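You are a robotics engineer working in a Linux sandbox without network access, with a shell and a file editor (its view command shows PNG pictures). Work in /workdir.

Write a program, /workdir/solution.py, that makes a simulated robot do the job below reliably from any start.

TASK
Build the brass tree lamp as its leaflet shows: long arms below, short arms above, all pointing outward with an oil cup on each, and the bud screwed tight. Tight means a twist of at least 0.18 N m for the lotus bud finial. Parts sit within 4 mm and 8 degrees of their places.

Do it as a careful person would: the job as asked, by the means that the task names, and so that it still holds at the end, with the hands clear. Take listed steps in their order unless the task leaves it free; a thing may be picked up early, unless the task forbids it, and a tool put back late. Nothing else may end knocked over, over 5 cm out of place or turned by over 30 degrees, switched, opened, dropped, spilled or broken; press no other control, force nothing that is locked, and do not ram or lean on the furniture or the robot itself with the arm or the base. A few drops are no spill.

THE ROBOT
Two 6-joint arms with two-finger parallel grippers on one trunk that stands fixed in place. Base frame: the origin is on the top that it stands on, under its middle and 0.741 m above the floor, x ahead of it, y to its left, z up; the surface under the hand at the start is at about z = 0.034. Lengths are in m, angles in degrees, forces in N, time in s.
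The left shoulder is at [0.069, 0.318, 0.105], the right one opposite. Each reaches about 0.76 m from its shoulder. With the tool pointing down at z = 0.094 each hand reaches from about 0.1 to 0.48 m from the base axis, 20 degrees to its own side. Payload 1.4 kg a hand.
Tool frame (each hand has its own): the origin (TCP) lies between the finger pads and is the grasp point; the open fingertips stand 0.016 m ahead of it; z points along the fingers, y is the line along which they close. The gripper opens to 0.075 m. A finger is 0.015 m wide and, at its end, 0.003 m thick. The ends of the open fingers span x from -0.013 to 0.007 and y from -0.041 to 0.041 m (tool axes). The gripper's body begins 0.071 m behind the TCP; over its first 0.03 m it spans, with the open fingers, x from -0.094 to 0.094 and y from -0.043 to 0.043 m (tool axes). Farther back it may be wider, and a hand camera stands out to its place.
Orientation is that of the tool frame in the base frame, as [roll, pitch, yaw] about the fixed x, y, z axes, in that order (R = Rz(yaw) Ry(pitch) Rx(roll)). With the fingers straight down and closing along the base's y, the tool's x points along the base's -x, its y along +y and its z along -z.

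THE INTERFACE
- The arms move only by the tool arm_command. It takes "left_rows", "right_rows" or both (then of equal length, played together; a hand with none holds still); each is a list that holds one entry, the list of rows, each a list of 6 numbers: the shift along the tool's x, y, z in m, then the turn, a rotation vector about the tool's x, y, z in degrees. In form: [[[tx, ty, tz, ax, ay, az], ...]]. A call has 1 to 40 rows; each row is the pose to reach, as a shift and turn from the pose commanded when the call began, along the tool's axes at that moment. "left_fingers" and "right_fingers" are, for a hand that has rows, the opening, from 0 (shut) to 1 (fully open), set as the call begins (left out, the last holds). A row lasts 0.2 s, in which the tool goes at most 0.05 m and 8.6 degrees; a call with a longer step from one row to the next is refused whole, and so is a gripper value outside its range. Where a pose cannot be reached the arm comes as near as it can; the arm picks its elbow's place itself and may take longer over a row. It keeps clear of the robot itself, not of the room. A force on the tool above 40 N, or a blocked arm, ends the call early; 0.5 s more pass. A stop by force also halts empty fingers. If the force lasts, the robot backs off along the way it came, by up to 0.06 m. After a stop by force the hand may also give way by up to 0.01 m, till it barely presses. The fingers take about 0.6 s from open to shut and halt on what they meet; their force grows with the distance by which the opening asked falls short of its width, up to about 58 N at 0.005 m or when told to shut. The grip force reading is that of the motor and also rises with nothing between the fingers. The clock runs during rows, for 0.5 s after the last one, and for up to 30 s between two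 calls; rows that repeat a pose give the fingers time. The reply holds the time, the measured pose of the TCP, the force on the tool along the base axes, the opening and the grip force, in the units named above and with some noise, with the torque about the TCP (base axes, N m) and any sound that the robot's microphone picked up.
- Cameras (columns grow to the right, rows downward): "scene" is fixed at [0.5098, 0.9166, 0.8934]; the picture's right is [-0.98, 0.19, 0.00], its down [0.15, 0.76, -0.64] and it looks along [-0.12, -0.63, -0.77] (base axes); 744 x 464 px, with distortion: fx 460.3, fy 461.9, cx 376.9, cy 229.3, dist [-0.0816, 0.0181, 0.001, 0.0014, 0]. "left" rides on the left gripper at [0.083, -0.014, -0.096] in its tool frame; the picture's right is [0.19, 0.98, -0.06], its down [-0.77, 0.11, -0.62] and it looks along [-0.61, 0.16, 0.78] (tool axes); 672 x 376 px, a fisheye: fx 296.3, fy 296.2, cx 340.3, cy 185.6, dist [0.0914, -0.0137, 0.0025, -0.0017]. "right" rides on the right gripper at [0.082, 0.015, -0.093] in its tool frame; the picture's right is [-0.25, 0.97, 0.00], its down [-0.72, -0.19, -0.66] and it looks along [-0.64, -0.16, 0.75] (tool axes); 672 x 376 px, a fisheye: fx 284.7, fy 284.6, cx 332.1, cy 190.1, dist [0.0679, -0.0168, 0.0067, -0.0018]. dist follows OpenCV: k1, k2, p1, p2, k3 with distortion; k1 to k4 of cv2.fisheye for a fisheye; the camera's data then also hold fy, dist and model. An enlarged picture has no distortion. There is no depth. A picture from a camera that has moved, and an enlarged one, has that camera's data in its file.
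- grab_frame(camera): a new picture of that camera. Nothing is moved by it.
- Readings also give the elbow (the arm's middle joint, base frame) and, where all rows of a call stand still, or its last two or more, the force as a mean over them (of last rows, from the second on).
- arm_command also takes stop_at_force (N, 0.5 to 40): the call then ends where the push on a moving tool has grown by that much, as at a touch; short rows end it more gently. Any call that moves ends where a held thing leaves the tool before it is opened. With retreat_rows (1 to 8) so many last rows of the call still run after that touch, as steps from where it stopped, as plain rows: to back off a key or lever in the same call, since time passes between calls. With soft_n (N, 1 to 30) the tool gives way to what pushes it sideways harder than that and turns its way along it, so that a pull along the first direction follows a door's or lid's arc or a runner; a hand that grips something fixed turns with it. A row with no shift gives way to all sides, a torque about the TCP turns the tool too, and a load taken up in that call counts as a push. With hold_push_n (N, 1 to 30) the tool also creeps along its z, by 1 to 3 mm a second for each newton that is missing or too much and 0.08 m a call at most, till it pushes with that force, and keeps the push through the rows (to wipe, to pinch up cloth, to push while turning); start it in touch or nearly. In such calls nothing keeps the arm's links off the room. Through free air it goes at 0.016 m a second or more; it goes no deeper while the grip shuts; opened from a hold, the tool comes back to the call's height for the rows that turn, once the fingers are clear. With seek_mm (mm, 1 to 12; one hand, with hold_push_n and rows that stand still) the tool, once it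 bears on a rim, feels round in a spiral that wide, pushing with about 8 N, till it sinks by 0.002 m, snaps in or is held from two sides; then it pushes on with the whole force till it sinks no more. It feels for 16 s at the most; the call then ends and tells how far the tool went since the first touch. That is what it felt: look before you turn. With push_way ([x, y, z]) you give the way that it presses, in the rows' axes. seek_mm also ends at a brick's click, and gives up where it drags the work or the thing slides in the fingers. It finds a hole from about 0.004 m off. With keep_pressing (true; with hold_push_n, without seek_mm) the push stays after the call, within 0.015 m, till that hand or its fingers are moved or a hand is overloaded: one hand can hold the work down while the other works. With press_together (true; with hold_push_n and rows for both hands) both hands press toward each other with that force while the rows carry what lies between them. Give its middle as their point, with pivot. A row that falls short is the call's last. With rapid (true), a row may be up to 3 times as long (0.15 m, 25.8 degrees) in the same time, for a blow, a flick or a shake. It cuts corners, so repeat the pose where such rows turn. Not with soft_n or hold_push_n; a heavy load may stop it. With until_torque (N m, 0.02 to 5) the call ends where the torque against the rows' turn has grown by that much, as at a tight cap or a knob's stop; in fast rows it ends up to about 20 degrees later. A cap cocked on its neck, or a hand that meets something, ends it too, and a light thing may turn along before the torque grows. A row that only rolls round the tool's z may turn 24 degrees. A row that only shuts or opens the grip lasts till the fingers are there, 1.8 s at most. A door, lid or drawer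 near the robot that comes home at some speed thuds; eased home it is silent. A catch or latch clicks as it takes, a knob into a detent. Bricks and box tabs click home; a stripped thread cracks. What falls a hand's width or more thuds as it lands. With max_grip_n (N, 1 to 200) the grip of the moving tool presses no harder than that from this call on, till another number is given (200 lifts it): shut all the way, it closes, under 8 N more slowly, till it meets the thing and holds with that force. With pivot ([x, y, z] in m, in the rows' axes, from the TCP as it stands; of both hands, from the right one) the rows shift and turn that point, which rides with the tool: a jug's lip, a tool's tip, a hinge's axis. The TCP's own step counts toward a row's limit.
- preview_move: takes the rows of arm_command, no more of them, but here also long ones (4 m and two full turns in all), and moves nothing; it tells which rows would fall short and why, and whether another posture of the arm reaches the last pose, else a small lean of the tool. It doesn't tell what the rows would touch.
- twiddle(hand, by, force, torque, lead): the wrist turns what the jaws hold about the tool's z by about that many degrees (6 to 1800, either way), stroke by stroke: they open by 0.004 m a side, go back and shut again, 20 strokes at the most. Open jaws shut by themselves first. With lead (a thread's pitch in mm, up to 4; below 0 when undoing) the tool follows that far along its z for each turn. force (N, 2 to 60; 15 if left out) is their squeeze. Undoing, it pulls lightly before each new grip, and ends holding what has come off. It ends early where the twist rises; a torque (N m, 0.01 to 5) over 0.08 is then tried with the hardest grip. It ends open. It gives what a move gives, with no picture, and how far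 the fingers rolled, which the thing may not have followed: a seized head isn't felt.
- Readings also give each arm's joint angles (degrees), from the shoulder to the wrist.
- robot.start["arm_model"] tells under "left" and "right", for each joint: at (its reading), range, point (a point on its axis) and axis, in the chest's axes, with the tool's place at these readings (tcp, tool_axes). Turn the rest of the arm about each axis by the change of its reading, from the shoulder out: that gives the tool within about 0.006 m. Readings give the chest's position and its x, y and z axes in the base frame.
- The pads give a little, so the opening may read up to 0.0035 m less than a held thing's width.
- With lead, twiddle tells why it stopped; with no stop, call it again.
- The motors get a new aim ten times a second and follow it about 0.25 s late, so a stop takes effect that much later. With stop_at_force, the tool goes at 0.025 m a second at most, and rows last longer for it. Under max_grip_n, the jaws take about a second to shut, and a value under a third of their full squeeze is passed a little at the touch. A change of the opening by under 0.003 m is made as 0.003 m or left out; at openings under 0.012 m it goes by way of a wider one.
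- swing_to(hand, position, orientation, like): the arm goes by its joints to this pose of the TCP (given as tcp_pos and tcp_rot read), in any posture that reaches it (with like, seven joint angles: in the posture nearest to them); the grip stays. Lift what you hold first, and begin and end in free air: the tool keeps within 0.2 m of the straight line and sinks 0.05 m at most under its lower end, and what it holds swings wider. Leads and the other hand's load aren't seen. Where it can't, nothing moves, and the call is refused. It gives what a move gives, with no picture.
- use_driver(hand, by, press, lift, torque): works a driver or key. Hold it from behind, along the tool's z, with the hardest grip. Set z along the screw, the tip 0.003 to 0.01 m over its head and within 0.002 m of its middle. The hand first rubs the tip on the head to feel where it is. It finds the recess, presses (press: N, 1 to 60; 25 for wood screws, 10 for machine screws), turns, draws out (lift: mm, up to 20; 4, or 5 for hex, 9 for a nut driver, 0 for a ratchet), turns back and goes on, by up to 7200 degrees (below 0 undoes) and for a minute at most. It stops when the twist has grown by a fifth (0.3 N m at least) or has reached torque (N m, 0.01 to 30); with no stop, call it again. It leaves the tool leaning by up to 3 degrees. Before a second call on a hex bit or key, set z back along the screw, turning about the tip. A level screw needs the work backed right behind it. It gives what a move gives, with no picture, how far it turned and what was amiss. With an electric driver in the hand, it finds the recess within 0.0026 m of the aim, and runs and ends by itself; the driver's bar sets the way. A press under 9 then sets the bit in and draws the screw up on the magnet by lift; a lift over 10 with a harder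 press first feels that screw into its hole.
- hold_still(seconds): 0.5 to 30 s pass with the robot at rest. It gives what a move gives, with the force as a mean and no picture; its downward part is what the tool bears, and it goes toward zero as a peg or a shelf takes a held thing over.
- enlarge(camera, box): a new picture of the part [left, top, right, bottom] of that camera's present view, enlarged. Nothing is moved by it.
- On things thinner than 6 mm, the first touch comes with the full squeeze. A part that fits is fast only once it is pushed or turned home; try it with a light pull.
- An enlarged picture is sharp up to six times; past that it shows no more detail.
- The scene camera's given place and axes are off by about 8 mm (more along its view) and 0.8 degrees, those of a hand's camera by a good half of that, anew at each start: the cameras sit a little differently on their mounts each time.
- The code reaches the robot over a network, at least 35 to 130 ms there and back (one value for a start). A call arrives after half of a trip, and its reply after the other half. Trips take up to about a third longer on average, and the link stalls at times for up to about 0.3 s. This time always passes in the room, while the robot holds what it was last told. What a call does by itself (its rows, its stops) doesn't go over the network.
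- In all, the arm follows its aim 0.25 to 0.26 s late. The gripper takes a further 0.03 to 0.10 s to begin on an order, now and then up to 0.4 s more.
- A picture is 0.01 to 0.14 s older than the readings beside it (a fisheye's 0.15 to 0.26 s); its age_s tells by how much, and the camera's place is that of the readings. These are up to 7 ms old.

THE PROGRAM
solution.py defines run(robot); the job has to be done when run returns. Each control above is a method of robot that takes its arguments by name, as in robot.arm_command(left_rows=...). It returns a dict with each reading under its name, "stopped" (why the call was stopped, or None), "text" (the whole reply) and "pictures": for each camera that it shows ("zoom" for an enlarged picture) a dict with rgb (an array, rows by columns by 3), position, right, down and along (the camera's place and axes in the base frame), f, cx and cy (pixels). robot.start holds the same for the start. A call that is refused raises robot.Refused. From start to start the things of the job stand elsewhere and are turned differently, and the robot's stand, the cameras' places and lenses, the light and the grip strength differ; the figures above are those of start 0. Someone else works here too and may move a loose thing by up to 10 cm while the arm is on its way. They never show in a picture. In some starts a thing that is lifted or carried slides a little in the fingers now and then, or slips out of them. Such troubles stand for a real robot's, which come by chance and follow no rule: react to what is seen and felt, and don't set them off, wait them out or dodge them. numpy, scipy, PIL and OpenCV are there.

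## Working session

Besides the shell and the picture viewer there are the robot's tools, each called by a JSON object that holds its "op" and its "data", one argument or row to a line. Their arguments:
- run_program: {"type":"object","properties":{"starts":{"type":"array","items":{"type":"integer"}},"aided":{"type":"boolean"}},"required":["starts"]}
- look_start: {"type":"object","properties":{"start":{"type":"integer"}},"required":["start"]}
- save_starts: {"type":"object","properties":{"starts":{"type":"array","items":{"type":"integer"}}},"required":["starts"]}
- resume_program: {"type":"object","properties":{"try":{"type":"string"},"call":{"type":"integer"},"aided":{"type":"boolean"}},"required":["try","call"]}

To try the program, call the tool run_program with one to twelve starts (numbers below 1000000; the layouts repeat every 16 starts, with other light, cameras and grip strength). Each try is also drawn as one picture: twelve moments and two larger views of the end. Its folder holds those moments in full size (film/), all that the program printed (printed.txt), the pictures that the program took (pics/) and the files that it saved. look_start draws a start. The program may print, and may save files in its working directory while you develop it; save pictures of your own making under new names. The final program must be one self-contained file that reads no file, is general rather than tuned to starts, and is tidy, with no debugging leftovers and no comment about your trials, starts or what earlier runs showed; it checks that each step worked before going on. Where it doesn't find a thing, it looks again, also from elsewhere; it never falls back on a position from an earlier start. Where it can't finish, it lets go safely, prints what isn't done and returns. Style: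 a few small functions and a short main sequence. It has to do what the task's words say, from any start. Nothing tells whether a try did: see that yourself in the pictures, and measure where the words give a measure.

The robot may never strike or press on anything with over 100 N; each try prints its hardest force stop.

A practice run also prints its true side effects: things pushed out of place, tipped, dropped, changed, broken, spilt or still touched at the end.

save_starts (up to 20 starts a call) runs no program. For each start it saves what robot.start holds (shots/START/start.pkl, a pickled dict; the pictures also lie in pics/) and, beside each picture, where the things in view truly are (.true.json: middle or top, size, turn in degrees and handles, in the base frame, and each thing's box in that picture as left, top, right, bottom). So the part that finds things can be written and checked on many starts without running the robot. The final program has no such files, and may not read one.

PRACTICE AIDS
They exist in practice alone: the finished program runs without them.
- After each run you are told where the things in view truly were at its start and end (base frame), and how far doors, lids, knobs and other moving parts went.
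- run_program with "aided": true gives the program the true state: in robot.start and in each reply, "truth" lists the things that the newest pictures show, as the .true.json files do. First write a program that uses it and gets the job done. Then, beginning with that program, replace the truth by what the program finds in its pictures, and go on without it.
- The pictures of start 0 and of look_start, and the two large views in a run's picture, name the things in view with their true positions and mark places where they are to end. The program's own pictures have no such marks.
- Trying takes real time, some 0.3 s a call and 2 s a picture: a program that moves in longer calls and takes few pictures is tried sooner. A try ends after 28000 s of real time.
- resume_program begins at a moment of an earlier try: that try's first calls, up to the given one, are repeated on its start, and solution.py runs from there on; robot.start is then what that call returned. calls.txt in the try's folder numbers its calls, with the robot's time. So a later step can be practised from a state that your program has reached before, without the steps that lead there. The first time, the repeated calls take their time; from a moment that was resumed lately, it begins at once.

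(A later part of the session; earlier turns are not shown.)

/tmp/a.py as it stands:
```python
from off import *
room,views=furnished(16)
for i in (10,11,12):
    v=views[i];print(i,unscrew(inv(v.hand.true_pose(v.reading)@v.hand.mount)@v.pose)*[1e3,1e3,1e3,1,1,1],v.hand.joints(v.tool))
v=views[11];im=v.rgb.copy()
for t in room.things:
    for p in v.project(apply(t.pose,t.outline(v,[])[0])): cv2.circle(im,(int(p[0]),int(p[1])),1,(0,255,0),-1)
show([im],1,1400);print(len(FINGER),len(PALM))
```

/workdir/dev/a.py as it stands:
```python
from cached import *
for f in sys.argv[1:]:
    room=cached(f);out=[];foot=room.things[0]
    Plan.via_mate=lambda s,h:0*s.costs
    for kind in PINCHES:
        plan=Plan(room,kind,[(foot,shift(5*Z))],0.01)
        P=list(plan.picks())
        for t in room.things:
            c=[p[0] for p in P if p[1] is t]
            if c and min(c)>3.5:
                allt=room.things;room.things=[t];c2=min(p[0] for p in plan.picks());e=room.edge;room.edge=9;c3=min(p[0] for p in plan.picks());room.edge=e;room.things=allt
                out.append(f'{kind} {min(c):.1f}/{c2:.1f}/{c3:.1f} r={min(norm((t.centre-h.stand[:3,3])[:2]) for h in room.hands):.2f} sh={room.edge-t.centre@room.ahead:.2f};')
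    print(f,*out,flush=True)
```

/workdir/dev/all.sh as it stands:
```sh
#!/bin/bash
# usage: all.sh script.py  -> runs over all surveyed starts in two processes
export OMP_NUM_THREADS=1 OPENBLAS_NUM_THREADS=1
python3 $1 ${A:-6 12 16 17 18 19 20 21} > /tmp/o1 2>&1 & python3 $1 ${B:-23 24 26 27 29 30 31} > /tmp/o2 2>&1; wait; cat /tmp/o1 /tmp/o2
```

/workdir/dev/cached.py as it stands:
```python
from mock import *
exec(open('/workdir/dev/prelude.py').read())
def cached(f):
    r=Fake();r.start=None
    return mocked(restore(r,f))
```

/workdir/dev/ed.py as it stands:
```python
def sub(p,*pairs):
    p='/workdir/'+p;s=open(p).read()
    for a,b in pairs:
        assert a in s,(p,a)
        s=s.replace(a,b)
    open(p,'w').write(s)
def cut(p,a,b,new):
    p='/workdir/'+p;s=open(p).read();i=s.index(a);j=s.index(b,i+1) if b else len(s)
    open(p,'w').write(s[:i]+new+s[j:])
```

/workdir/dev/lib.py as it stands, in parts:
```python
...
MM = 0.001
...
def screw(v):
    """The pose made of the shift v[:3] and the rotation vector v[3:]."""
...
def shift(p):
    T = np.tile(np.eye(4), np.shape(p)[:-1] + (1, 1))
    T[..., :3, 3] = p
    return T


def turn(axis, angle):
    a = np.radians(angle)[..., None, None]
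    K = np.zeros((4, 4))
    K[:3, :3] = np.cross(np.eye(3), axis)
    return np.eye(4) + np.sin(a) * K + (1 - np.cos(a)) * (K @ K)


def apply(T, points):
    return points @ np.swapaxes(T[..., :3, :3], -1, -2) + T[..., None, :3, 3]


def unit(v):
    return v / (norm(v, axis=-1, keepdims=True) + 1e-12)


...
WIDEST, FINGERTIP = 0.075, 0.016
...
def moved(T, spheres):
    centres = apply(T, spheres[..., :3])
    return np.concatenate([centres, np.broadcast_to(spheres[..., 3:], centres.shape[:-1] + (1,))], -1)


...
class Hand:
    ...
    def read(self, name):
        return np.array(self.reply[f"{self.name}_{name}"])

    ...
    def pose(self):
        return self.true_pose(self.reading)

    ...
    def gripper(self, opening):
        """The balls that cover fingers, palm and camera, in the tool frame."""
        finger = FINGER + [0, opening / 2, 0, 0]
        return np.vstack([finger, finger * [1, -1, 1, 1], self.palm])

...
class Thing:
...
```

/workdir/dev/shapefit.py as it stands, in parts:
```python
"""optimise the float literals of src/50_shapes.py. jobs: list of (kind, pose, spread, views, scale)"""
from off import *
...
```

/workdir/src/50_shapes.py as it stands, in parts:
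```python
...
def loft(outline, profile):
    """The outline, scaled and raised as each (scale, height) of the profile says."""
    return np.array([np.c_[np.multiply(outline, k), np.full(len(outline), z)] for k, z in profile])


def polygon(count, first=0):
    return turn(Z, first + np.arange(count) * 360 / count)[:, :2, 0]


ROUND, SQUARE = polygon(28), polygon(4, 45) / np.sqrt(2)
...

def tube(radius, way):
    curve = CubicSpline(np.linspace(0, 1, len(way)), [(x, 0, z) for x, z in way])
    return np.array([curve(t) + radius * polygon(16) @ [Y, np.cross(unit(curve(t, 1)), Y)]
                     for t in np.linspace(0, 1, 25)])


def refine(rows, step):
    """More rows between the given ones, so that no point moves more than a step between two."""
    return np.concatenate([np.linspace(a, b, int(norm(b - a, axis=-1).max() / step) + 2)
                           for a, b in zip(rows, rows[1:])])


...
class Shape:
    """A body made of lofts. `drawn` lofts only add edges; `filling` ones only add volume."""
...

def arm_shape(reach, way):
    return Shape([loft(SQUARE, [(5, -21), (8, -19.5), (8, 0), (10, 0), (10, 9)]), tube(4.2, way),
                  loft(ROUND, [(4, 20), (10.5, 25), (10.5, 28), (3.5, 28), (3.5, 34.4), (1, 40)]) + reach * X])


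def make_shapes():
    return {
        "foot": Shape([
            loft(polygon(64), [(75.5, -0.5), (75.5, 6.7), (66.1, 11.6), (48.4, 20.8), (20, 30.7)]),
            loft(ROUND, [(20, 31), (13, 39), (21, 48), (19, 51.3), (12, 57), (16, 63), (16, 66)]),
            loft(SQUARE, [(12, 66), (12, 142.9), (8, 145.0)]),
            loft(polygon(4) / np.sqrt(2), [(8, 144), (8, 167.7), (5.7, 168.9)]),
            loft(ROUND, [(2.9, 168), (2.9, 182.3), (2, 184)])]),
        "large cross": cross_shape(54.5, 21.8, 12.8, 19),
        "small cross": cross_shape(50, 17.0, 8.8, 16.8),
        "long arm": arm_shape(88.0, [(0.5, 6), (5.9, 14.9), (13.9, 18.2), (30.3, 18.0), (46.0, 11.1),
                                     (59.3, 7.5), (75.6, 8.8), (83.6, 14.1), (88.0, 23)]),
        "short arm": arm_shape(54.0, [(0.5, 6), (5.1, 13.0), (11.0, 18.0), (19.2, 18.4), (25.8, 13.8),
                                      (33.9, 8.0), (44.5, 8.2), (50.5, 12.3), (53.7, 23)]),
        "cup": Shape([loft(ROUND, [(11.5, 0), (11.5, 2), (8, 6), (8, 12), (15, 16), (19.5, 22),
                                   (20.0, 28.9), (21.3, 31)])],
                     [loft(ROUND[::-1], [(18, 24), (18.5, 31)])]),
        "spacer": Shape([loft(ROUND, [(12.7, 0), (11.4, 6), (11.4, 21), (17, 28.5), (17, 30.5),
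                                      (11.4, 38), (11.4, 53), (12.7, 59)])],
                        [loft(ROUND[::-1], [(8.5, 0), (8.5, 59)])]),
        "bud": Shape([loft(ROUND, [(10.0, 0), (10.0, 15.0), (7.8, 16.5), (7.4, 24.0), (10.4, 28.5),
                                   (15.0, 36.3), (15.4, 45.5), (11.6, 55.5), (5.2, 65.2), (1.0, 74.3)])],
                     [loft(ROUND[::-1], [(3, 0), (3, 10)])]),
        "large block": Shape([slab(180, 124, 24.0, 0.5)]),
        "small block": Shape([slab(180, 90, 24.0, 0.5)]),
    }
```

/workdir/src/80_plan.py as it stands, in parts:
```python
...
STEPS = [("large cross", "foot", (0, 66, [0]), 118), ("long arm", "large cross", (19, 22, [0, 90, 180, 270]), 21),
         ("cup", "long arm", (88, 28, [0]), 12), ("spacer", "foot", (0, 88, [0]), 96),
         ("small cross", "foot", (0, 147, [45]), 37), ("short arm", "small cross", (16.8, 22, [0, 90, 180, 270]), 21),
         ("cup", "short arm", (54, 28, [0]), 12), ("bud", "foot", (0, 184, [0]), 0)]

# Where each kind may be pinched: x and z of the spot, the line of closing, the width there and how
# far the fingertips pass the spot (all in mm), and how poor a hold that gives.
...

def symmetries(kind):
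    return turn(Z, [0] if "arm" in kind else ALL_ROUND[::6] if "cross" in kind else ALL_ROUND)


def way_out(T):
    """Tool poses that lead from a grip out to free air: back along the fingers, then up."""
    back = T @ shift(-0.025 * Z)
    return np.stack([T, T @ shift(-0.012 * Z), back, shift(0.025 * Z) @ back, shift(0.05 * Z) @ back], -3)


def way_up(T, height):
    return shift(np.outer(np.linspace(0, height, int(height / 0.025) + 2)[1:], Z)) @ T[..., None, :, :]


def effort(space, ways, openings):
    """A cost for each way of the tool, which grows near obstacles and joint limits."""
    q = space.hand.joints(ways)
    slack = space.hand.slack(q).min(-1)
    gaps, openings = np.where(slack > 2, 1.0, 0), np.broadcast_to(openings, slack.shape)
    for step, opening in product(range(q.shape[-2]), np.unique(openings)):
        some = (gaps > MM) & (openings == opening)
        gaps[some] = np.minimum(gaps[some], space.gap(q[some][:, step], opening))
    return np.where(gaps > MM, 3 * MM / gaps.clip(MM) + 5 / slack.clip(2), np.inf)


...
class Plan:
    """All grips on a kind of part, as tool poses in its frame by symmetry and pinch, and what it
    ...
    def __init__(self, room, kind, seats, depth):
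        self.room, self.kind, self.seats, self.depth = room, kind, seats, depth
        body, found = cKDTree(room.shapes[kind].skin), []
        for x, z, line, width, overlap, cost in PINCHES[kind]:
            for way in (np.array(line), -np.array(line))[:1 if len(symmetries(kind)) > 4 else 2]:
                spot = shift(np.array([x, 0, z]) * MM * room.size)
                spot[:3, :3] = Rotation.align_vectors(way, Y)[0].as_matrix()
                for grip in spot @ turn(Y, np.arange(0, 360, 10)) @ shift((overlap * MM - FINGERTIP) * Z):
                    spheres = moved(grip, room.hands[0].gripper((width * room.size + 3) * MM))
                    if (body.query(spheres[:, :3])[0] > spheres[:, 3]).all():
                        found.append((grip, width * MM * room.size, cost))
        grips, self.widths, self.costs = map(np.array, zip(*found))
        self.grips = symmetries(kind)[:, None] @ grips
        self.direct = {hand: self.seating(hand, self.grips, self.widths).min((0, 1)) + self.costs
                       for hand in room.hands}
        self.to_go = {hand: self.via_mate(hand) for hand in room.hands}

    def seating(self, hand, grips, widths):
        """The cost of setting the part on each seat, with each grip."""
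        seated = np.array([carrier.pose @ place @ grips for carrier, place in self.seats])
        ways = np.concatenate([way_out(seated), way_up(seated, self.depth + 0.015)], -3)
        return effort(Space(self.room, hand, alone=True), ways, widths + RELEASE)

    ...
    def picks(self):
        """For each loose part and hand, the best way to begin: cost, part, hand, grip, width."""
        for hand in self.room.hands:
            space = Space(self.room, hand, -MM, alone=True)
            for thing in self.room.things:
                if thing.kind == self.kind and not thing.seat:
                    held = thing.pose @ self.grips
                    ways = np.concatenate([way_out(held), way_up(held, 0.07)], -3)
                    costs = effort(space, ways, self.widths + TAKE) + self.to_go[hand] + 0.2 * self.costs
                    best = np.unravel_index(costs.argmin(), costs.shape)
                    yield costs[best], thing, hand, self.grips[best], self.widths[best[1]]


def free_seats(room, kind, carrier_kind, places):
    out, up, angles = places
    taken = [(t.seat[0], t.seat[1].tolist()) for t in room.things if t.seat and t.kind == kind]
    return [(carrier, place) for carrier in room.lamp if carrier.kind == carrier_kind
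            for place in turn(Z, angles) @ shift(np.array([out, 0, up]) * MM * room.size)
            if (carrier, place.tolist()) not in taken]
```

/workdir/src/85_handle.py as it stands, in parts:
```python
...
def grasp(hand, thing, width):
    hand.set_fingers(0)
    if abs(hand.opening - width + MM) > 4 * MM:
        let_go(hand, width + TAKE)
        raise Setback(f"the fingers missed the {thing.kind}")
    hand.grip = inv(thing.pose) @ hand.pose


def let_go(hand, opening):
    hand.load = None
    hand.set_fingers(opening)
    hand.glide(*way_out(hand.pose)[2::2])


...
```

```bash
cd /workdir/dev && python3 - <<'E'
from ed import *
cut('src/50_shapes.py','def tube','def refine','''def bends(*way):
    return CubicSpline(np.linspace(0, 1, len(way)), [(x, 0, z) for x, z in way])


LONG_ARM = bends((0.5, 6), (5.9, 14.9), (13.9, 18.2), (30.3, 18), (46, 11.1), (59.3, 7.5), (75.6, 8.8),
                 (83.6, 14.1), (88, 23))
SHORT_ARM = bends((0.5, 6), (5.1, 13), (11, 18), (19.2, 18.4), (25.8, 13.8), (33.9, 8), (44.5, 8.2),
                  (50.5, 12.3), (54, 23))


''')
cut('src/50_shapes.py','def arm_shape','def make_shapes','''def arm_shape(curve):
    tube = [curve(t) + 4.2 * polygon(16) @ [Y, np.cross(unit(curve(t, 1)), Y)] for t in np.linspace(0, 1, 25)]
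    pin = loft(ROUND, [(4, 20), (10.5, 25), (10.5, 28), (3.5, 28), (3.5, 34.4), (1, 40)])
    return Shape([loft(SQUARE, [(5, -21), (8, -19.5), (8, 0), (10, 0), (10, 9)]), np.array(tube),
                  pin + curve(1) * X])


''')
cut('src/50_shapes.py','        "long arm": arm_shape','        "cup"','''        "long arm": arm_shape(LONG_ARM),
        "short arm": arm_shape(SHORT_ARM),
''')
cut('src/80_plan.py','# Where each kind may','def symmetries','''
def arm_pinches(curve):
    """By collar or tenon, across the tube as it lies on the table, and by the tube's sides."""
    pinches = [(0, 6.5, Y, 10, 4, 0), (0, 4.5, X, 10, 3.7, 0.3), (0, -12, X, 8, 3.7, 1)]
    for t, angle in [*product(np.arange(0.15, 0.9, 0.1), [90]), *product([0.3, 0.45, 0.65], [0]),
                     *product([0.3, 0.45], [-35, 35])]:
        x, _, z = curve(t)
        line = turn(unit(curve(t, 1)), angle)[:3, 1]
        pinches.append((x, z, line, 8.6, 3.7 + 2.5 * t if angle == 90 else 7, x / 40 + 0.4 * bool(angle)))
    return pinches


# Where each kind may be pinched: x and z of the spot, the line of closing, the width there and how
# far the fingertips pass the spot (all in mm), and how poor a hold that gives.
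SLANTS = turn(X, [-22, 22])[:, :3, 1]
PINCHES = {
    "large cross": [(0, 12, Y, 54.5, 7, 0), (21, 12, Y, 16.4, 5, 0.8)],
    "small cross": [(0, 12, Y, 50, 7, 0), (19, 12, Y, 16.4, 5, 0.5)],
    "long arm": arm_pinches(LONG_ARM),
    "short arm": arm_pinches(SHORT_ARM),
    "cup": [(0, 26, Y, 41, 9, 0), (0, 2, Y, 23, 5, 3), *[(0, 28, line, 41, 4, 2) for line in SLANTS]],
    "spacer": [(0, 29.5, Y, 34, 10, 0), (0, 53, Y, 25, 6, 0.3), (0, 6, Y, 25, 6, 0.5)],
    "bud": [(0, 41, Y, 30.5, 8, 0.3), (0, 8, Y, 20, 6, 0)]}


''')
sub('src/80_plan.py',('''@ shift((overlap * MM - FINGERTIP) * Z):
                    spheres = moved(grip, room.hands[0].gripper((width * room.size + 3) * MM))
''','''@ shift([-1.2 * MM, 0, overlap * MM - FINGERTIP]):
                    spheres = moved(grip @ shift(2 * MM * (X + Z)), room.hands[0].gripper((width * room.size + 3) * MM))
'''))
E
cd ..; python3 build.py lib; cd dev; cat > b.py <<'E'
from cached import *
room=cached(12)
for kind in PINCHES:
    t0=time.process_time();plan=Plan(room,kind,[(room.things[0],shift(5*Z))],0.01);print(kind,plan.grips.shape,dict(zip(*[x.tolist() for x in np.unique(plan.costs.round(2),return_counts=True)])),round(time.process_time()-t0,1))
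E
python3 b.py; ./all.sh a.py
```

```text
large cross (4, 108, 4, 4) {0.0: 72, 0.8: 36} 0.4
small cross (4, 108, 4, 4) {0.0: 72, 0.5: 36} 0.4
long arm (1, 534, 4, 4) {0.0: 60, 0.5: 61, 0.75: 9, 0.9: 54, 1.0: 54, 1.01: 58, 1.07: 29, 1.41: 84, 1.56: 56, 1.68: 33, 1.96: 30, 2.29: 6} 1.0
short arm (1, 297, 4, 4) {0.0: 61, 0.36: 58, 0.58: 56, 0.76: 2, 0.9: 52, 0.98: 8, 1.0: 54, 1.12: 6} 0.7
cup (24, 130, 4, 4) {0: 36, 2: 72, 3: 22} 2.6
spacer (24, 86, 4, 4) {0.0: 36, 0.3: 26, 0.5: 24} 1.7
bud (24, 62, 4, 4) {0.0: 26, 0.3: 36} 1.3
6 long arm inf/inf/inf r=0.77 sh=0.14; cup inf/inf/inf r=0.70 sh=0.22;
12
16 long arm inf/inf/inf r=0.69 sh=0.03; long arm inf/inf/inf r=0.63 sh=0.33; short arm inf/inf/inf r=0.52 sh=0.10;
17
18 long arm inf/inf/inf r=0.70 sh=0.13; short arm inf/inf/inf r=0.57 sh=0.04;
19 long arm inf/inf/inf r=0.65 sh=0.33; long arm inf/inf/inf r=0.68 sh=0.22;
20
21 short arm inf/inf/inf r=0.46 sh=0.08; cup inf/inf/inf r=0.71 sh=0.12;
23 long arm inf/inf/inf r=0.66 sh=0.26; long arm inf/inf/inf r=0.69 sh=0.05; short arm inf/inf/inf r=0.57 sh=0.04;
24 long arm inf/inf/inf r=0.76 sh=0.05;
26 long arm inf/inf/inf r=0.13 sh=0.16; short arm inf/inf/inf r=0.62 sh=0.10; short arm inf/inf/inf r=0.57 sh=0.06;
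27 spacer inf/inf/inf r=0.72 sh=0.07;
29
30 long arm inf/3.2/3.2 r=0.54 sh=0.05;
31 long arm inf/inf/inf r=0.70 sh=0.35;
```

```bash
cd /workdir/dev && python3 - <<'E'
from ed import *
cut('src/80_plan.py','def way_out','def effort','''def way_up(hand, T, height):
    """Tool poses that lead up. Far out, where the arm has no reach to spare, it swings as a whole."""
    heights = np.linspace(0, height, 4)[1:, None]
    side = np.cross(T[..., None, :3, 3] - hand.stand[:3, 3], Z)
    swing = unit(side) * heights * np.interp(norm(side, axis=-1, keepdims=True), [0.5, 0.62], [0, 90])
    ways = screw(np.concatenate([0 * swing, swing], -1)) @ T[..., None, :, :]
    ways[..., :3, 3] = T[..., None, :3, 3] + heights * Z
    return ways


def way_out(hand, T):
    """Tool poses that lead from a grip out to free air: back along the fingers, then up."""
    back = T[..., None, :, :] @ shift(np.outer([0, -0.012, -0.025], Z))
    return np.concatenate([back, way_up(hand, back[..., -1, :, :], 0.05)], -3)


def all_grips(room, kind):
    """Tool poses in a part's frame that pinch it without meeting it elsewhere, widths and costs."""
    for x, z, line, width, overlap, cost in PINCHES[kind]:
        width *= room.size
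        for way in (line, -line)[:1 if len(symmetries(kind)) > 4 else 2]:
            spot = shift(np.array([x, 0, z]) * MM * room.size)
            spot[:3, :3] = Rotation.align_vectors(way, Y)[0].as_matrix()
            for grip in spot @ turn(Y, np.arange(0, 360, 10)) @ shift([-1.2 * MM, 0, overlap * MM - FINGERTIP]):
                along, across, ahead = apply(inv(grip), room.shapes[kind].skin).T / MM
                covered = (ahead < 17.5) & (along < 7) & (along > 0.85 * ahead - 21)
                if not (covered & (np.abs(np.abs(across) - width / 2 - 8) < 7)).any():
                    yield grip, width * MM, cost


''')
cut('src/80_plan.py','        body, found =','        self.grips = symm','''        grips, self.widths, self.costs = map(np.array, zip(*all_grips(room, kind)))
''')
sub('src/80_plan.py',('line, 8.6, 3.7 + 2.5 * t if angle == 90 else 7,','line, *((11, 3.7 + 2.5 * t) if angle == 90 else (9, 7)),'),
('''        ways = np.concatenate([way_out(seated), way_up(seated, self.depth + 0.015)], -3)
''','''        down = shift(np.outer(np.arange(self.depth + 0.015, 0.005, -0.025), Z)) @ seated[..., None, :, :]
        ways = np.concatenate([way_out(hand, seated), down], -3)
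'''),
('[way_out(held), way_up(held, 0.07)]','[way_out(hand, held), way_up(hand, held, 0.07)]'),('hand, -MM, alone','hand, -2 * MM, alone'))
s=open('../src/85_handle.py').read().replace('way_out(','way_out(hand, ').replace('way_up(','way_up(hand, ').replace('[2::2])','[2::3])')
open('../src/85_handle.py','w').write(s)
E
cd ..; python3 build.py lib; cd dev; python3 b.py; ./all.sh a.py
```

```text
large cross (4, 103, 4, 4) {0.0: 72, 0.8: 31} 0.4
small cross (4, 106, 4, 4) {0.0: 72, 0.5: 34} 0.4
long arm (1, 460, 4, 4) {0.0: 61, 0.5: 59, 0.75: 9, 0.9: 32, 1.0: 52, 1.01: 58, 1.07: 22, 1.41: 68, 1.56: 52, 1.68: 29, 1.96: 18} 0.6
short arm (1, 267, 4, 4) {0.0: 58, 0.36: 56, 0.58: 52, 0.9: 49, 1.0: 52} 0.4
cup (24, 128, 4, 4) {0: 36, 2: 72, 3: 20} 2.7
spacer (24, 84, 4, 4) {0.0: 36, 0.3: 24, 0.5: 24} 1.7
bud (24, 61, 4, 4) {0.0: 25, 0.3: 36} 1.2
6 long arm inf/inf/inf r=0.77 sh=0.14; cup inf/1.2/1.2 r=0.70 sh=0.22;
12 short arm inf/1.8/1.8 r=0.34 sh=0.27; short arm inf/inf/inf r=0.17 sh=0.47;
16 long arm inf/inf/inf r=0.69 sh=0.03; long arm 3.7/3.7/3.7 r=0.63 sh=0.33;
17
18 long arm inf/inf/inf r=0.70 sh=0.13; short arm inf/inf/1.7 r=0.32 sh=0.04; short arm inf/inf/2.4 r=0.57 sh=0.04;
19 long arm inf/2.6/2.6 r=0.65 sh=0.33; long arm inf/inf/inf r=0.68 sh=0.22;
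20
21 short arm inf/inf/inf r=0.16 sh=0.25; cup inf/inf/inf r=0.71 sh=0.12;
23 long arm inf/inf/inf r=0.66 sh=0.26; long arm inf/inf/inf r=0.69 sh=0.05; short arm inf/inf/inf r=0.57 sh=0.04; short arm inf/inf/1.4 r=0.31 sh=0.04;
24 long arm inf/inf/inf r=0.76 sh=0.05; short arm inf/inf/1.9 r=0.54 sh=0.05;
26 short arm inf/inf/inf r=0.62 sh=0.10; short arm inf/inf/inf r=0.17 sh=0.46;
27 short arm inf/1.6/1.6 r=0.30 sh=0.11; short arm inf/inf/inf r=0.19 sh=0.29; spacer inf/inf/inf r=0.72 sh=0.07;
29
30 long arm inf/1.8/1.8 r=0.54 sh=0.05;
31 long arm inf/inf/inf r=0.70 sh=0.35;
```

```bash
cd /workdir/dev && python3 - <<'E'
from ed import *
cut('src/80_plan.py','                covered = ','def effort','''                across = across[(ahead < 17) & (along < 6.5) & (along > 0.85 * ahead - 19.5)
                                & (np.abs(across) < width / 2 + 12)]
                if np.ptp(across) < width + 1.5:
                    yield grip @ shift((across.min() + across.max()) / 2 * MM * Y), np.ptp(across) * MM, cost


''')
sub('src/80_plan.py',('(11, 3.7 + 2.5 * t)','(13, 3.7 + 2.5 * t)'),('else (9, 7)','else (10, 7)'))
sub('src/85_handle.py',('if abs(hand.opening - width + MM) > 4 * MM:','if not max(width - 8 * MM, 3.5 * MM) < hand.opening < width + 2 * MM:'))
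E
cd ..; python3 build.py lib; cd dev; python3 b.py; ./all.sh a.py
```

```text
large cross (4, 106, 4, 4) {0.0: 72, 0.8: 34} 0.4
small cross (4, 106, 4, 4) {0.0: 72, 0.5: 34} 0.4
long arm (1, 561, 4, 4) {0.0: 61, 0.5: 60, 0.57: 16, 0.75: 22, 0.9: 50, 1.0: 44, 1.01: 58, 1.07: 34, 1.41: 92, 1.56: 52, 1.68: 38, 1.96: 30, 2.29: 4} 3.1
short arm (1, 357, 4, 4) {0.0: 58, 0.36: 56, 0.55: 10, 0.58: 54, 0.68: 4, 0.76: 32, 0.84: 13, 0.9: 51, 0.98: 19, 1.0: 44, 1.12: 16} 1.4
cup (24, 92, 4, 4) {2: 72, 3: 20} 2.0
spacer (24, 84, 4, 4) {0.0: 36, 0.3: 24, 0.5: 24} 1.7
bud (24, 62, 4, 4) {0.0: 26, 0.3: 36} 1.3
6 long arm inf/inf/inf r=0.77 sh=0.14; cup inf/1.2/1.2 r=0.70 sh=0.22;
12
16 long arm inf/inf/inf r=0.69 sh=0.03;
17
18 long arm inf/inf/inf r=0.70 sh=0.13;
19 long arm inf/2.6/2.6 r=0.65 sh=0.33; long arm inf/inf/inf r=0.68 sh=0.22;
20
21 cup inf/inf/inf r=0.71 sh=0.12;
23 long arm inf/inf/inf r=0.69 sh=0.05;
24 long arm inf/inf/inf r=0.76 sh=0.05;
26
27 spacer inf/inf/inf r=0.72 sh=0.07;
29
30
31 long arm inf/inf/inf r=0.70 sh=0.35;
```

```bash
cd /workdir/dev && python3 - <<'E'
from ed import *
sub('src/80_plan.py',('''    "cup": [(0, 26, Y, 41, 9, 0), (0, 2, Y, 23, 5, 3), *[(0, 28, line, 41, 4, 2) for line in SLANTS]],
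    "spacer": [(0, 29.5, Y, 34, 10, 0), (0, 53, Y, 25, 6, 0.3), (0, 6, Y, 25, 6, 0.5)],
''','''    "cup": [(0, 26, Y, 43, 9, 0), (0, 2, Y, 23, 5, 3), *far_pinches(28, 43)],
    "spacer": [(0, 29.5, Y, 34, 10, 0), (0, 53, Y, 25, 6, 0.3), (0, 6, Y, 25, 6, 0.5), *far_pinches(55, 27)],
'''),('SLANTS = turn(X, [-22, 22])[:, :3, 1]\n',''),
('''# Where each kind may''','''def far_pinches(z, width):
    """With the fingers nearly level, and rolled to keep the camera off the table."""
    return [(0, z, turn(X, roll)[:3, 1], width, 4, 1 + abs(roll) / 15, *range(104, 134, 3)) for roll in (-24, 0, 24)]


# Where each kind may'''),('for x, z, line, width, overlap, cost in','for x, z, line, width, overlap, cost, *angles in'),('turn(Y, np.arange(0, 360, 10))','turn(Y, angles or np.arange(0, 360, 10))'))
E
cd ..; python3 build.py lib; cd dev; A="6 21" B="27 19" ./all.sh a.py; cat > b.py <<'E'
from cached import *
for f in sys.argv[1:]:
    room=cached(f);room.things=room.things[:1];out=[];foot=room.things[0]
    Plan.via_mate=lambda s,h:0*s.costs
    for kind,ck,places,depth in STEPS:
        seats=free_seats(room,kind,ck,places);plan=Plan(room,kind,seats,depth*MM*room.size)
        c=np.array([(plan.seating(h,plan.grips,plan.widths)+plan.costs).min((1,2)) for h in room.hands])
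        out.append('|')
        for s,cc in zip(seats,c.T):
            t=Thing(kind,room.shapes[kind],s[0].pose@s[1]);t.seat=s;room.things.append(t)
            d=unit((foot.pose[:3,3]-room.hands[0].stand[:3,3])*[1,1,0])
            out.append('%.1f/%.1f'%tuple(cc)+('@%d'%np.degrees(np.arctan2(np.cross(d,t.pose[:3,0])[2],d@t.pose[:3,0])) if cc.min()>4 else ''))
    print(f,'r%.2f/%.2f s%.2f'%(*[norm((foot.pose-h.stand)[:2,3]) for h in room.hands],room.size),' '.join(out).replace('inf','-'),flush=True)
E
./all.sh b.py
```

```text
6 long arm inf/inf/inf r=0.77 sh=0.14; cup inf/1.3/1.3 r=0.70 sh=0.22;
21 cup inf/1.5/1.5 r=0.71 sh=0.12;
27
19 long arm inf/2.6/2.6 r=0.65 sh=0.33; long arm inf/inf/inf r=0.68 sh=0.22;
6 r0.20/0.68 s1.01 | 0.8/0.5 | 1.9/0.8 1.4/1.4 1.4/1.4 1.9/1.7 | 1.2/0.2 0.3/0.2 0.3/- 1.5/0.6 | 0.8/0.8 | 0.6/0.4 | 1.7/1.4 0.8/1.7 1.8/1.1 1.5/1.6 | 0.6/0.2 0.4/0.8 0.6/- -/0.2 | 1.0/2.3
12 r0.52/0.35 s0.97 | 0.3/0.3 | 0.9/0.8 1.3/1.1 1.3/1.3 0.8/1.3 | 0.2/0.3 0.2/0.3 0.2/0.2 0.2/0.2 | 0.4/0.5 | 0.3/0.3 | 1.2/0.8 0.6/1.2 1.4/0.7 0.7/1.4 | 0.2/0.3 0.3/0.3 0.2/0.2 0.2/0.3 | 0.5/0.6
16 r0.26/0.70 s0.94 | 0.5/- | 1.4/2.0 0.9/1.4 1.4/1.3 1.3/1.6 | 0.3/- 0.8/0.2 0.3/0.2 0.3/- | 0.6/0.7 | 0.4/0.3 | 1.5/- 1.5/- 0.8/1.6 1.0/1.1 | 0.6/0.5 0.5/0.2 0.3/0.3 0.3/- | 0.7/1.2
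17 r0.22/0.67 s1.04 | -/0.4 | 1.5/1.4 1.5/0.8 1.3/1.3 1.4/1.3 | -/0.2 0.5/0.2 0.3/0.2 0.3/- | 0.6/0.9 | 0.5/0.5 | 1.4/1.4 1.4/2.1 0.8/1.1 1.7/1.2 | -/0.2 0.4/0.2 0.3/- 0.7/0.9 | 0.9/1.0
18 r0.34/0.56 s0.98 | 0.4/0.3 | 1.4/1.3 1.3/1.3 0.9/1.3 1.3/0.8 | 0.2/0.2 0.3/0.6 0.4/0.2 0.3/0.2 | 0.5/0.5 | 0.3/0.3 | 0.7/0.7 1.0/0.8 0.8/0.7 0.7/1.3 | 0.3/0.3 0.3/0.2 0.3/0.2 0.2/0.2 | 0.6/0.6
19 r0.19/0.67 s0.95 | -/0.4 | 1.4/1.4 1.5/1.3 -/1.6 1.9/0.8 | 0.3/0.2 0.4/- -/0.6 0.6/0.2 | 0.8/1.0 | 0.6/0.8 | 1.0/1.1 2.5/1.3 3.4/1.7 1.7/1.7 | 0.4/3.3 1.1/0.8 -/0.2 0.5/0.2 | 1.2/1.0
20 r0.32/0.46 s1.08 | 0.4/0.3 | 1.3/1.2 1.3/1.3 0.8/1.3 1.2/0.8 | 0.2/0.2 0.3/0.3 0.4/0.2 0.2/0.2 | 0.4/0.4 | 0.3/0.3 | 1.2/0.6 0.8/1.1 1.4/0.7 0.7/1.3 | 0.3/0.2 0.4/0.2 0.3/0.2 0.3/0.2 | 0.6/0.6
21 r0.33/0.54 s0.93 | 0.4/0.3 | 1.3/1.3 1.3/1.4 0.9/1.3 1.3/0.8 | 0.2/0.2 0.2/0.5 0.3/0.2 0.3/0.2 | 0.5/0.5 | 0.3/0.3 | 0.7/1.2 1.4/0.7 0.8/1.4 1.3/0.7 | 0.3/0.2 0.3/0.3 0.3/0.2 0.3/0.2 | 0.6/0.6
23 r0.36/0.61 s0.96 | 0.3/0.3 | 1.3/1.3 1.3/1.3 0.8/1.4 0.9/0.8 | 0.2/0.2 0.2/3.3 0.3/0.2 0.3/0.2 | 0.5/0.5 | 0.3/0.3 | 0.7/1.2 1.4/0.7 0.8/1.4 1.3/0.7 | 0.2/0.2 0.3/0.5 0.3/0.2 0.3/0.2 | 0.6/0.6
24 r0.33/0.62 s1.01 | 0.4/0.3 | 0.9/1.4 1.3/0.8 1.3/1.4 1.3/1.3 | 0.4/0.2 0.3/0.2 0.2/0.2 0.2/- | 0.5/0.6 | 0.3/0.3 | 0.8/1.2 0.9/1.2 0.7/0.8 1.3/1.0 | 0.3/0.2 0.2/0.2 0.3/0.5 0.3/0.3 | 0.6/0.7
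26 r0.52/0.41 s1.01 | 0.3/0.3 | 0.8/1.3 1.3/0.8 1.4/1.3 1.3/1.4 | 0.2/0.2 0.2/0.3 0.4/0.2 0.2/0.2 | 0.4/0.4 | 0.3/0.3 | 0.7/0.7 0.7/1.1 0.7/0.7 0.8/0.7 | 0.2/0.3 0.2/0.2 0.2/0.2 0.2/0.2 | 0.6/0.6
27 r0.33/0.57 s1.01 | 0.4/0.3 | 1.4/1.3 1.3/1.3 0.9/1.3 1.3/0.8 | 0.2/0.2 0.2/2.2 0.4/0.2 0.3/0.2 | 0.5/0.5 | 0.3/0.3 | 0.7/0.7 1.3/0.7 0.8/0.8 0.8/0.9 | 0.3/0.3 0.3/0.2 0.3/0.2 0.2/0.2 | 0.6/0.6
29 r0.35/0.57 s1.01 | 0.4/0.3 | 1.3/0.8 1.3/1.3 1.3/1.4 0.8/1.3 | 0.3/0.2 0.2/0.2 0.2/1.9 0.3/0.2 | 0.4/0.5 | 0.3/0.3 | 0.9/0.8 0.7/0.8 1.3/0.7 0.7/1.3 | 0.2/0.2 0.2/0.3 0.3/0.2 0.3/0.2 | 0.6/0.6
30 r0.34/0.65 s1.04 | 0.4/- | 1.3/0.8 1.3/1.4 1.3/1.4 0.8/0.8 | 0.2/0.2 0.2/0.5 0.3/0.3 0.4/0.2 | 0.4/0.5 | 0.3/0.2 | 0.7/2.3 1.2/0.8 0.8/1.5 1.3/0.8 | 0.2/0.3 0.3/- 0.3/0.3 0.3/0.2 | 0.6/0.7
31 r0.37/0.61 s1.06 | 0.3/0.3 | 1.3/1.4 1.2/1.3 0.8/1.3 1.3/0.8 | 0.2/0.2 0.2/- 0.3/0.2 0.3/0.2 | 0.4/0.5 | 0.3/0.3 | 0.7/1.0 1.3/0.8 0.7/1.3 1.2/1.2 | 0.2/0.4 0.3/0.4 0.3/0.2 0.2/0.2 | 0.6/0.7
```

```bash
cd /workdir && ls src && cat src/80_plan.py | sed -n 1,125p
```

```text
10_geometry.py
20_arm.py
30_view.py
40_calibrate.py
50_shapes.py
55_fit.py
58_find.py
60_room.py
70_survey.py
75_sight.py
80_plan.py
85_handle.py
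# ---------------------------------------------------------------- choosing grips

TAKE, RELEASE = 12 * MM, 7 * MM
HAND_OVER = 4
ALL_ROUND = np.arange(0, 360, 15)

# The leaflet's steps: which kind goes on which, at what places of it (mm out, mm up, degrees
# round), and over how many mm it slides on.
STEPS = [("large cross", "foot", (0, 66, [0]), 118), ("long arm", "large cross", (19, 22, [0, 90, 180, 270]), 21),
         ("cup", "long arm", (88, 28, [0]), 12), ("spacer", "foot", (0, 88, [0]), 96),
         ("small cross", "foot", (0, 147, [45]), 37), ("short arm", "small cross", (16.8, 22, [0, 90, 180, 270]), 21),
         ("cup", "short arm", (54, 28, [0]), 12), ("bud", "foot", (0, 184, [0]), 0)]


def arm_pinches(curve):
    """By collar or tenon, across the tube as it lies on the table, and by the tube's sides."""
    pinches = [(0, 6.5, Y, 10, 4, 0), (0, 4.5, X, 10, 3.7, 0.3), (0, -12, X, 8, 3.7, 1)]
    for t, angle in [*product(np.arange(0.15, 0.9, 0.1), [90]), *product([0.3, 0.45, 0.65], [0]),
                     *product([0.3, 0.45], [-35, 35])]:
        x, _, z = curve(t)
        line = turn(unit(curve(t, 1)), angle)[:3, 1]
        pinches.append((x, z, line, *((13, 3.7 + 2.5 * t) if angle == 90 else (10, 7)), x / 40 + 0.4 * bool(angle)))
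    return pinches


def far_pinches(z, width):
    """With the fingers nearly level, and rolled to keep the camera off the table."""
    return [(0, z, turn(X, roll)[:3, 1], width, 4, 1 + abs(roll) / 15, *range(104, 134, 3)) for roll in (-24, 0, 24)]


# Where each kind may be pinched: x and z of the spot, the line of closing, the width there and how
# far the fingertips pass the spot (all in mm), and how poor a hold that gives.
PINCHES = {
    "large cross": [(0, 12, Y, 54.5, 7, 0), (21, 12, Y, 16.4, 5, 0.8)],
    "small cross": [(0, 12, Y, 50, 7, 0), (19, 12, Y, 16.4, 5, 0.5)],
    "long arm": arm_pinches(LONG_ARM),
    "short arm": arm_pinches(SHORT_ARM),
    "cup": [(0, 26, Y, 43, 9, 0), (0, 2, Y, 23, 5, 3), *far_pinches(28, 43)],
    "spacer": [(0, 29.5, Y, 34, 10, 0), (0, 53, Y, 25, 6, 0.3), (0, 6, Y, 25, 6, 0.5), *far_pinches(55, 27)],
    "bud": [(0, 41, Y, 30.5, 8, 0.3), (0, 8, Y, 20, 6, 0)]}


def symmetries(kind):
    return turn(Z, [0] if "arm" in kind else ALL_ROUND[::6] if "cross" in kind else ALL_ROUND)


def way_up(hand, T, height):
    """Tool poses that lead up. Far out, where the arm has no reach to spare, it swings as a whole."""
    heights = np.linspace(0, height, 4)[1:, None]
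    side = np.cross(T[..., None, :3, 3] - hand.stand[:3, 3], Z)
    swing = unit(side) * heights * np.interp(norm(side, axis=-1, keepdims=True), [0.5, 0.62], [0, 90])
    ways = screw(np.concatenate([0 * swing, swing], -1)) @ T[..., None, :, :]
    ways[..., :3, 3] = T[..., None, :3, 3] + heights * Z
    return ways


def way_out(hand, T):
    """Tool poses that lead from a grip out to free air: back along the fingers, then up."""
    back = T[..., None, :, :] @ shift(np.outer([0, -0.012, -0.025], Z))
    return np.concatenate([back, way_up(hand, back[..., -1, :, :], 0.05)], -3)


def all_grips(room, kind):
    """Tool poses in a part's frame that pinch it without meeting it elsewhere, widths and costs."""
    for x, z, line, width, overlap, cost, *angles in PINCHES[kind]:
        width *= room.size
        for way in (line, -line)[:1 if len(symmetries(kind)) > 4 else 2]:
            spot = shift(np.array([x, 0, z]) * MM * room.size)
            spot[:3, :3] = Rotation.align_vectors(way, Y)[0].as_matrix()
            for grip in spot @ turn(Y, angles or np.arange(0, 360, 10)) @ shift([-1.2 * MM, 0, overlap * MM - FINGERTIP]):
                along, across, ahead = apply(inv(grip), room.shapes[kind].skin).T / MM
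                across = across[(ahead < 17) & (along < 6.5) & (along > 0.85 * ahead - 19.5)
                                & (np.abs(across) < width / 2 + 12)]
                if np.ptp(across) < width + 1.5:
                    yield grip @ shift((across.min() + across.max()) / 2 * MM * Y), np.ptp(across) * MM, cost


def effort(space, ways, openings):
    """A cost for each way of the tool, which grows near obstacles and joint limits."""
    q = space.hand.joints(ways)
    slack = space.hand.slack(q).min(-1)
    gaps, openings = np.where(slack > 2, 1.0, 0), np.broadcast_to(openings, slack.shape)
    for step, opening in product(range(q.shape[-2]), np.unique(openings)):
        some = (gaps > MM) & (openings == opening)
        gaps[some] = np.minimum(gaps[some], space.gap(q[some][:, step], opening))
    return np.where(gaps > MM, 3 * MM / gaps.clip(MM) + 5 / slack.clip(2), np.inf)


def apart(hand, grip, width, grips, widths):
    """Which grips of the other hand leave this one room, on the same thing."""
    def padded(hand, opening):
        spheres = hand.gripper(opening)
        return spheres + np.outer(spheres[:, 3] > 0.015, [0, 0, 0, 0.012])

    others = np.array([padded(hand.mate, w + TAKE) for w in widths])
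    return ball_gap(moved(grips, others), moved(grip, padded(hand, width + RELEASE))) > 4 * MM


class Plan:
    """All grips on a kind of part, as tool poses in its frame by symmetry and pinch, and what it
    costs each hand to bring the part from each of them to one of the seats."""

    def __init__(self, room, kind, seats, depth):
        self.room, self.kind, self.seats, self.depth = room, kind, seats, depth
        grips, self.widths, self.costs = map(np.array, zip(*all_grips(room, kind)))
        self.grips = symmetries(kind)[:, None] @ grips
        self.direct = {hand: self.seating(hand, self.grips, self.widths).min((0, 1)) + self.costs
                       for hand in room.hands}
        self.to_go = {hand: self.via_mate(hand) for hand in room.hands}

    def seating(self, hand, grips, widths):
        """The cost of setting the part on each seat, with each grip."""
        seated = np.array([carrier.pose @ place @ grips for carrier, place in self.seats])
        down = shift(np.outer(np.arange(self.depth + 0.015, 0.005, -0.025), Z)) @ seated[..., None, :, :]
        ways = np.concatenate([way_out(hand, seated), down], -3)
        return effort(Space(self.room, hand, alone=True), ways, widths + RELEASE)

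    def via_mate(self, hand):
        costs = np.minimum(self.direct[hand], 2 * HAND_OVER + self.direct[hand].min())
        costs = np.minimum(costs, 3 * HAND_OVER + self.direct[hand.mate].min())
        for i in np.argsort(self.direct[hand.mate])[:8:2]:
            free = apart(hand.mate, self.grips[0, i], self.widths[i], self.grips, self.widths).any(0)
            costs[free] = np.minimum(costs[free], HAND_OVER + self.direct[hand.mate][i])
        return costs
```

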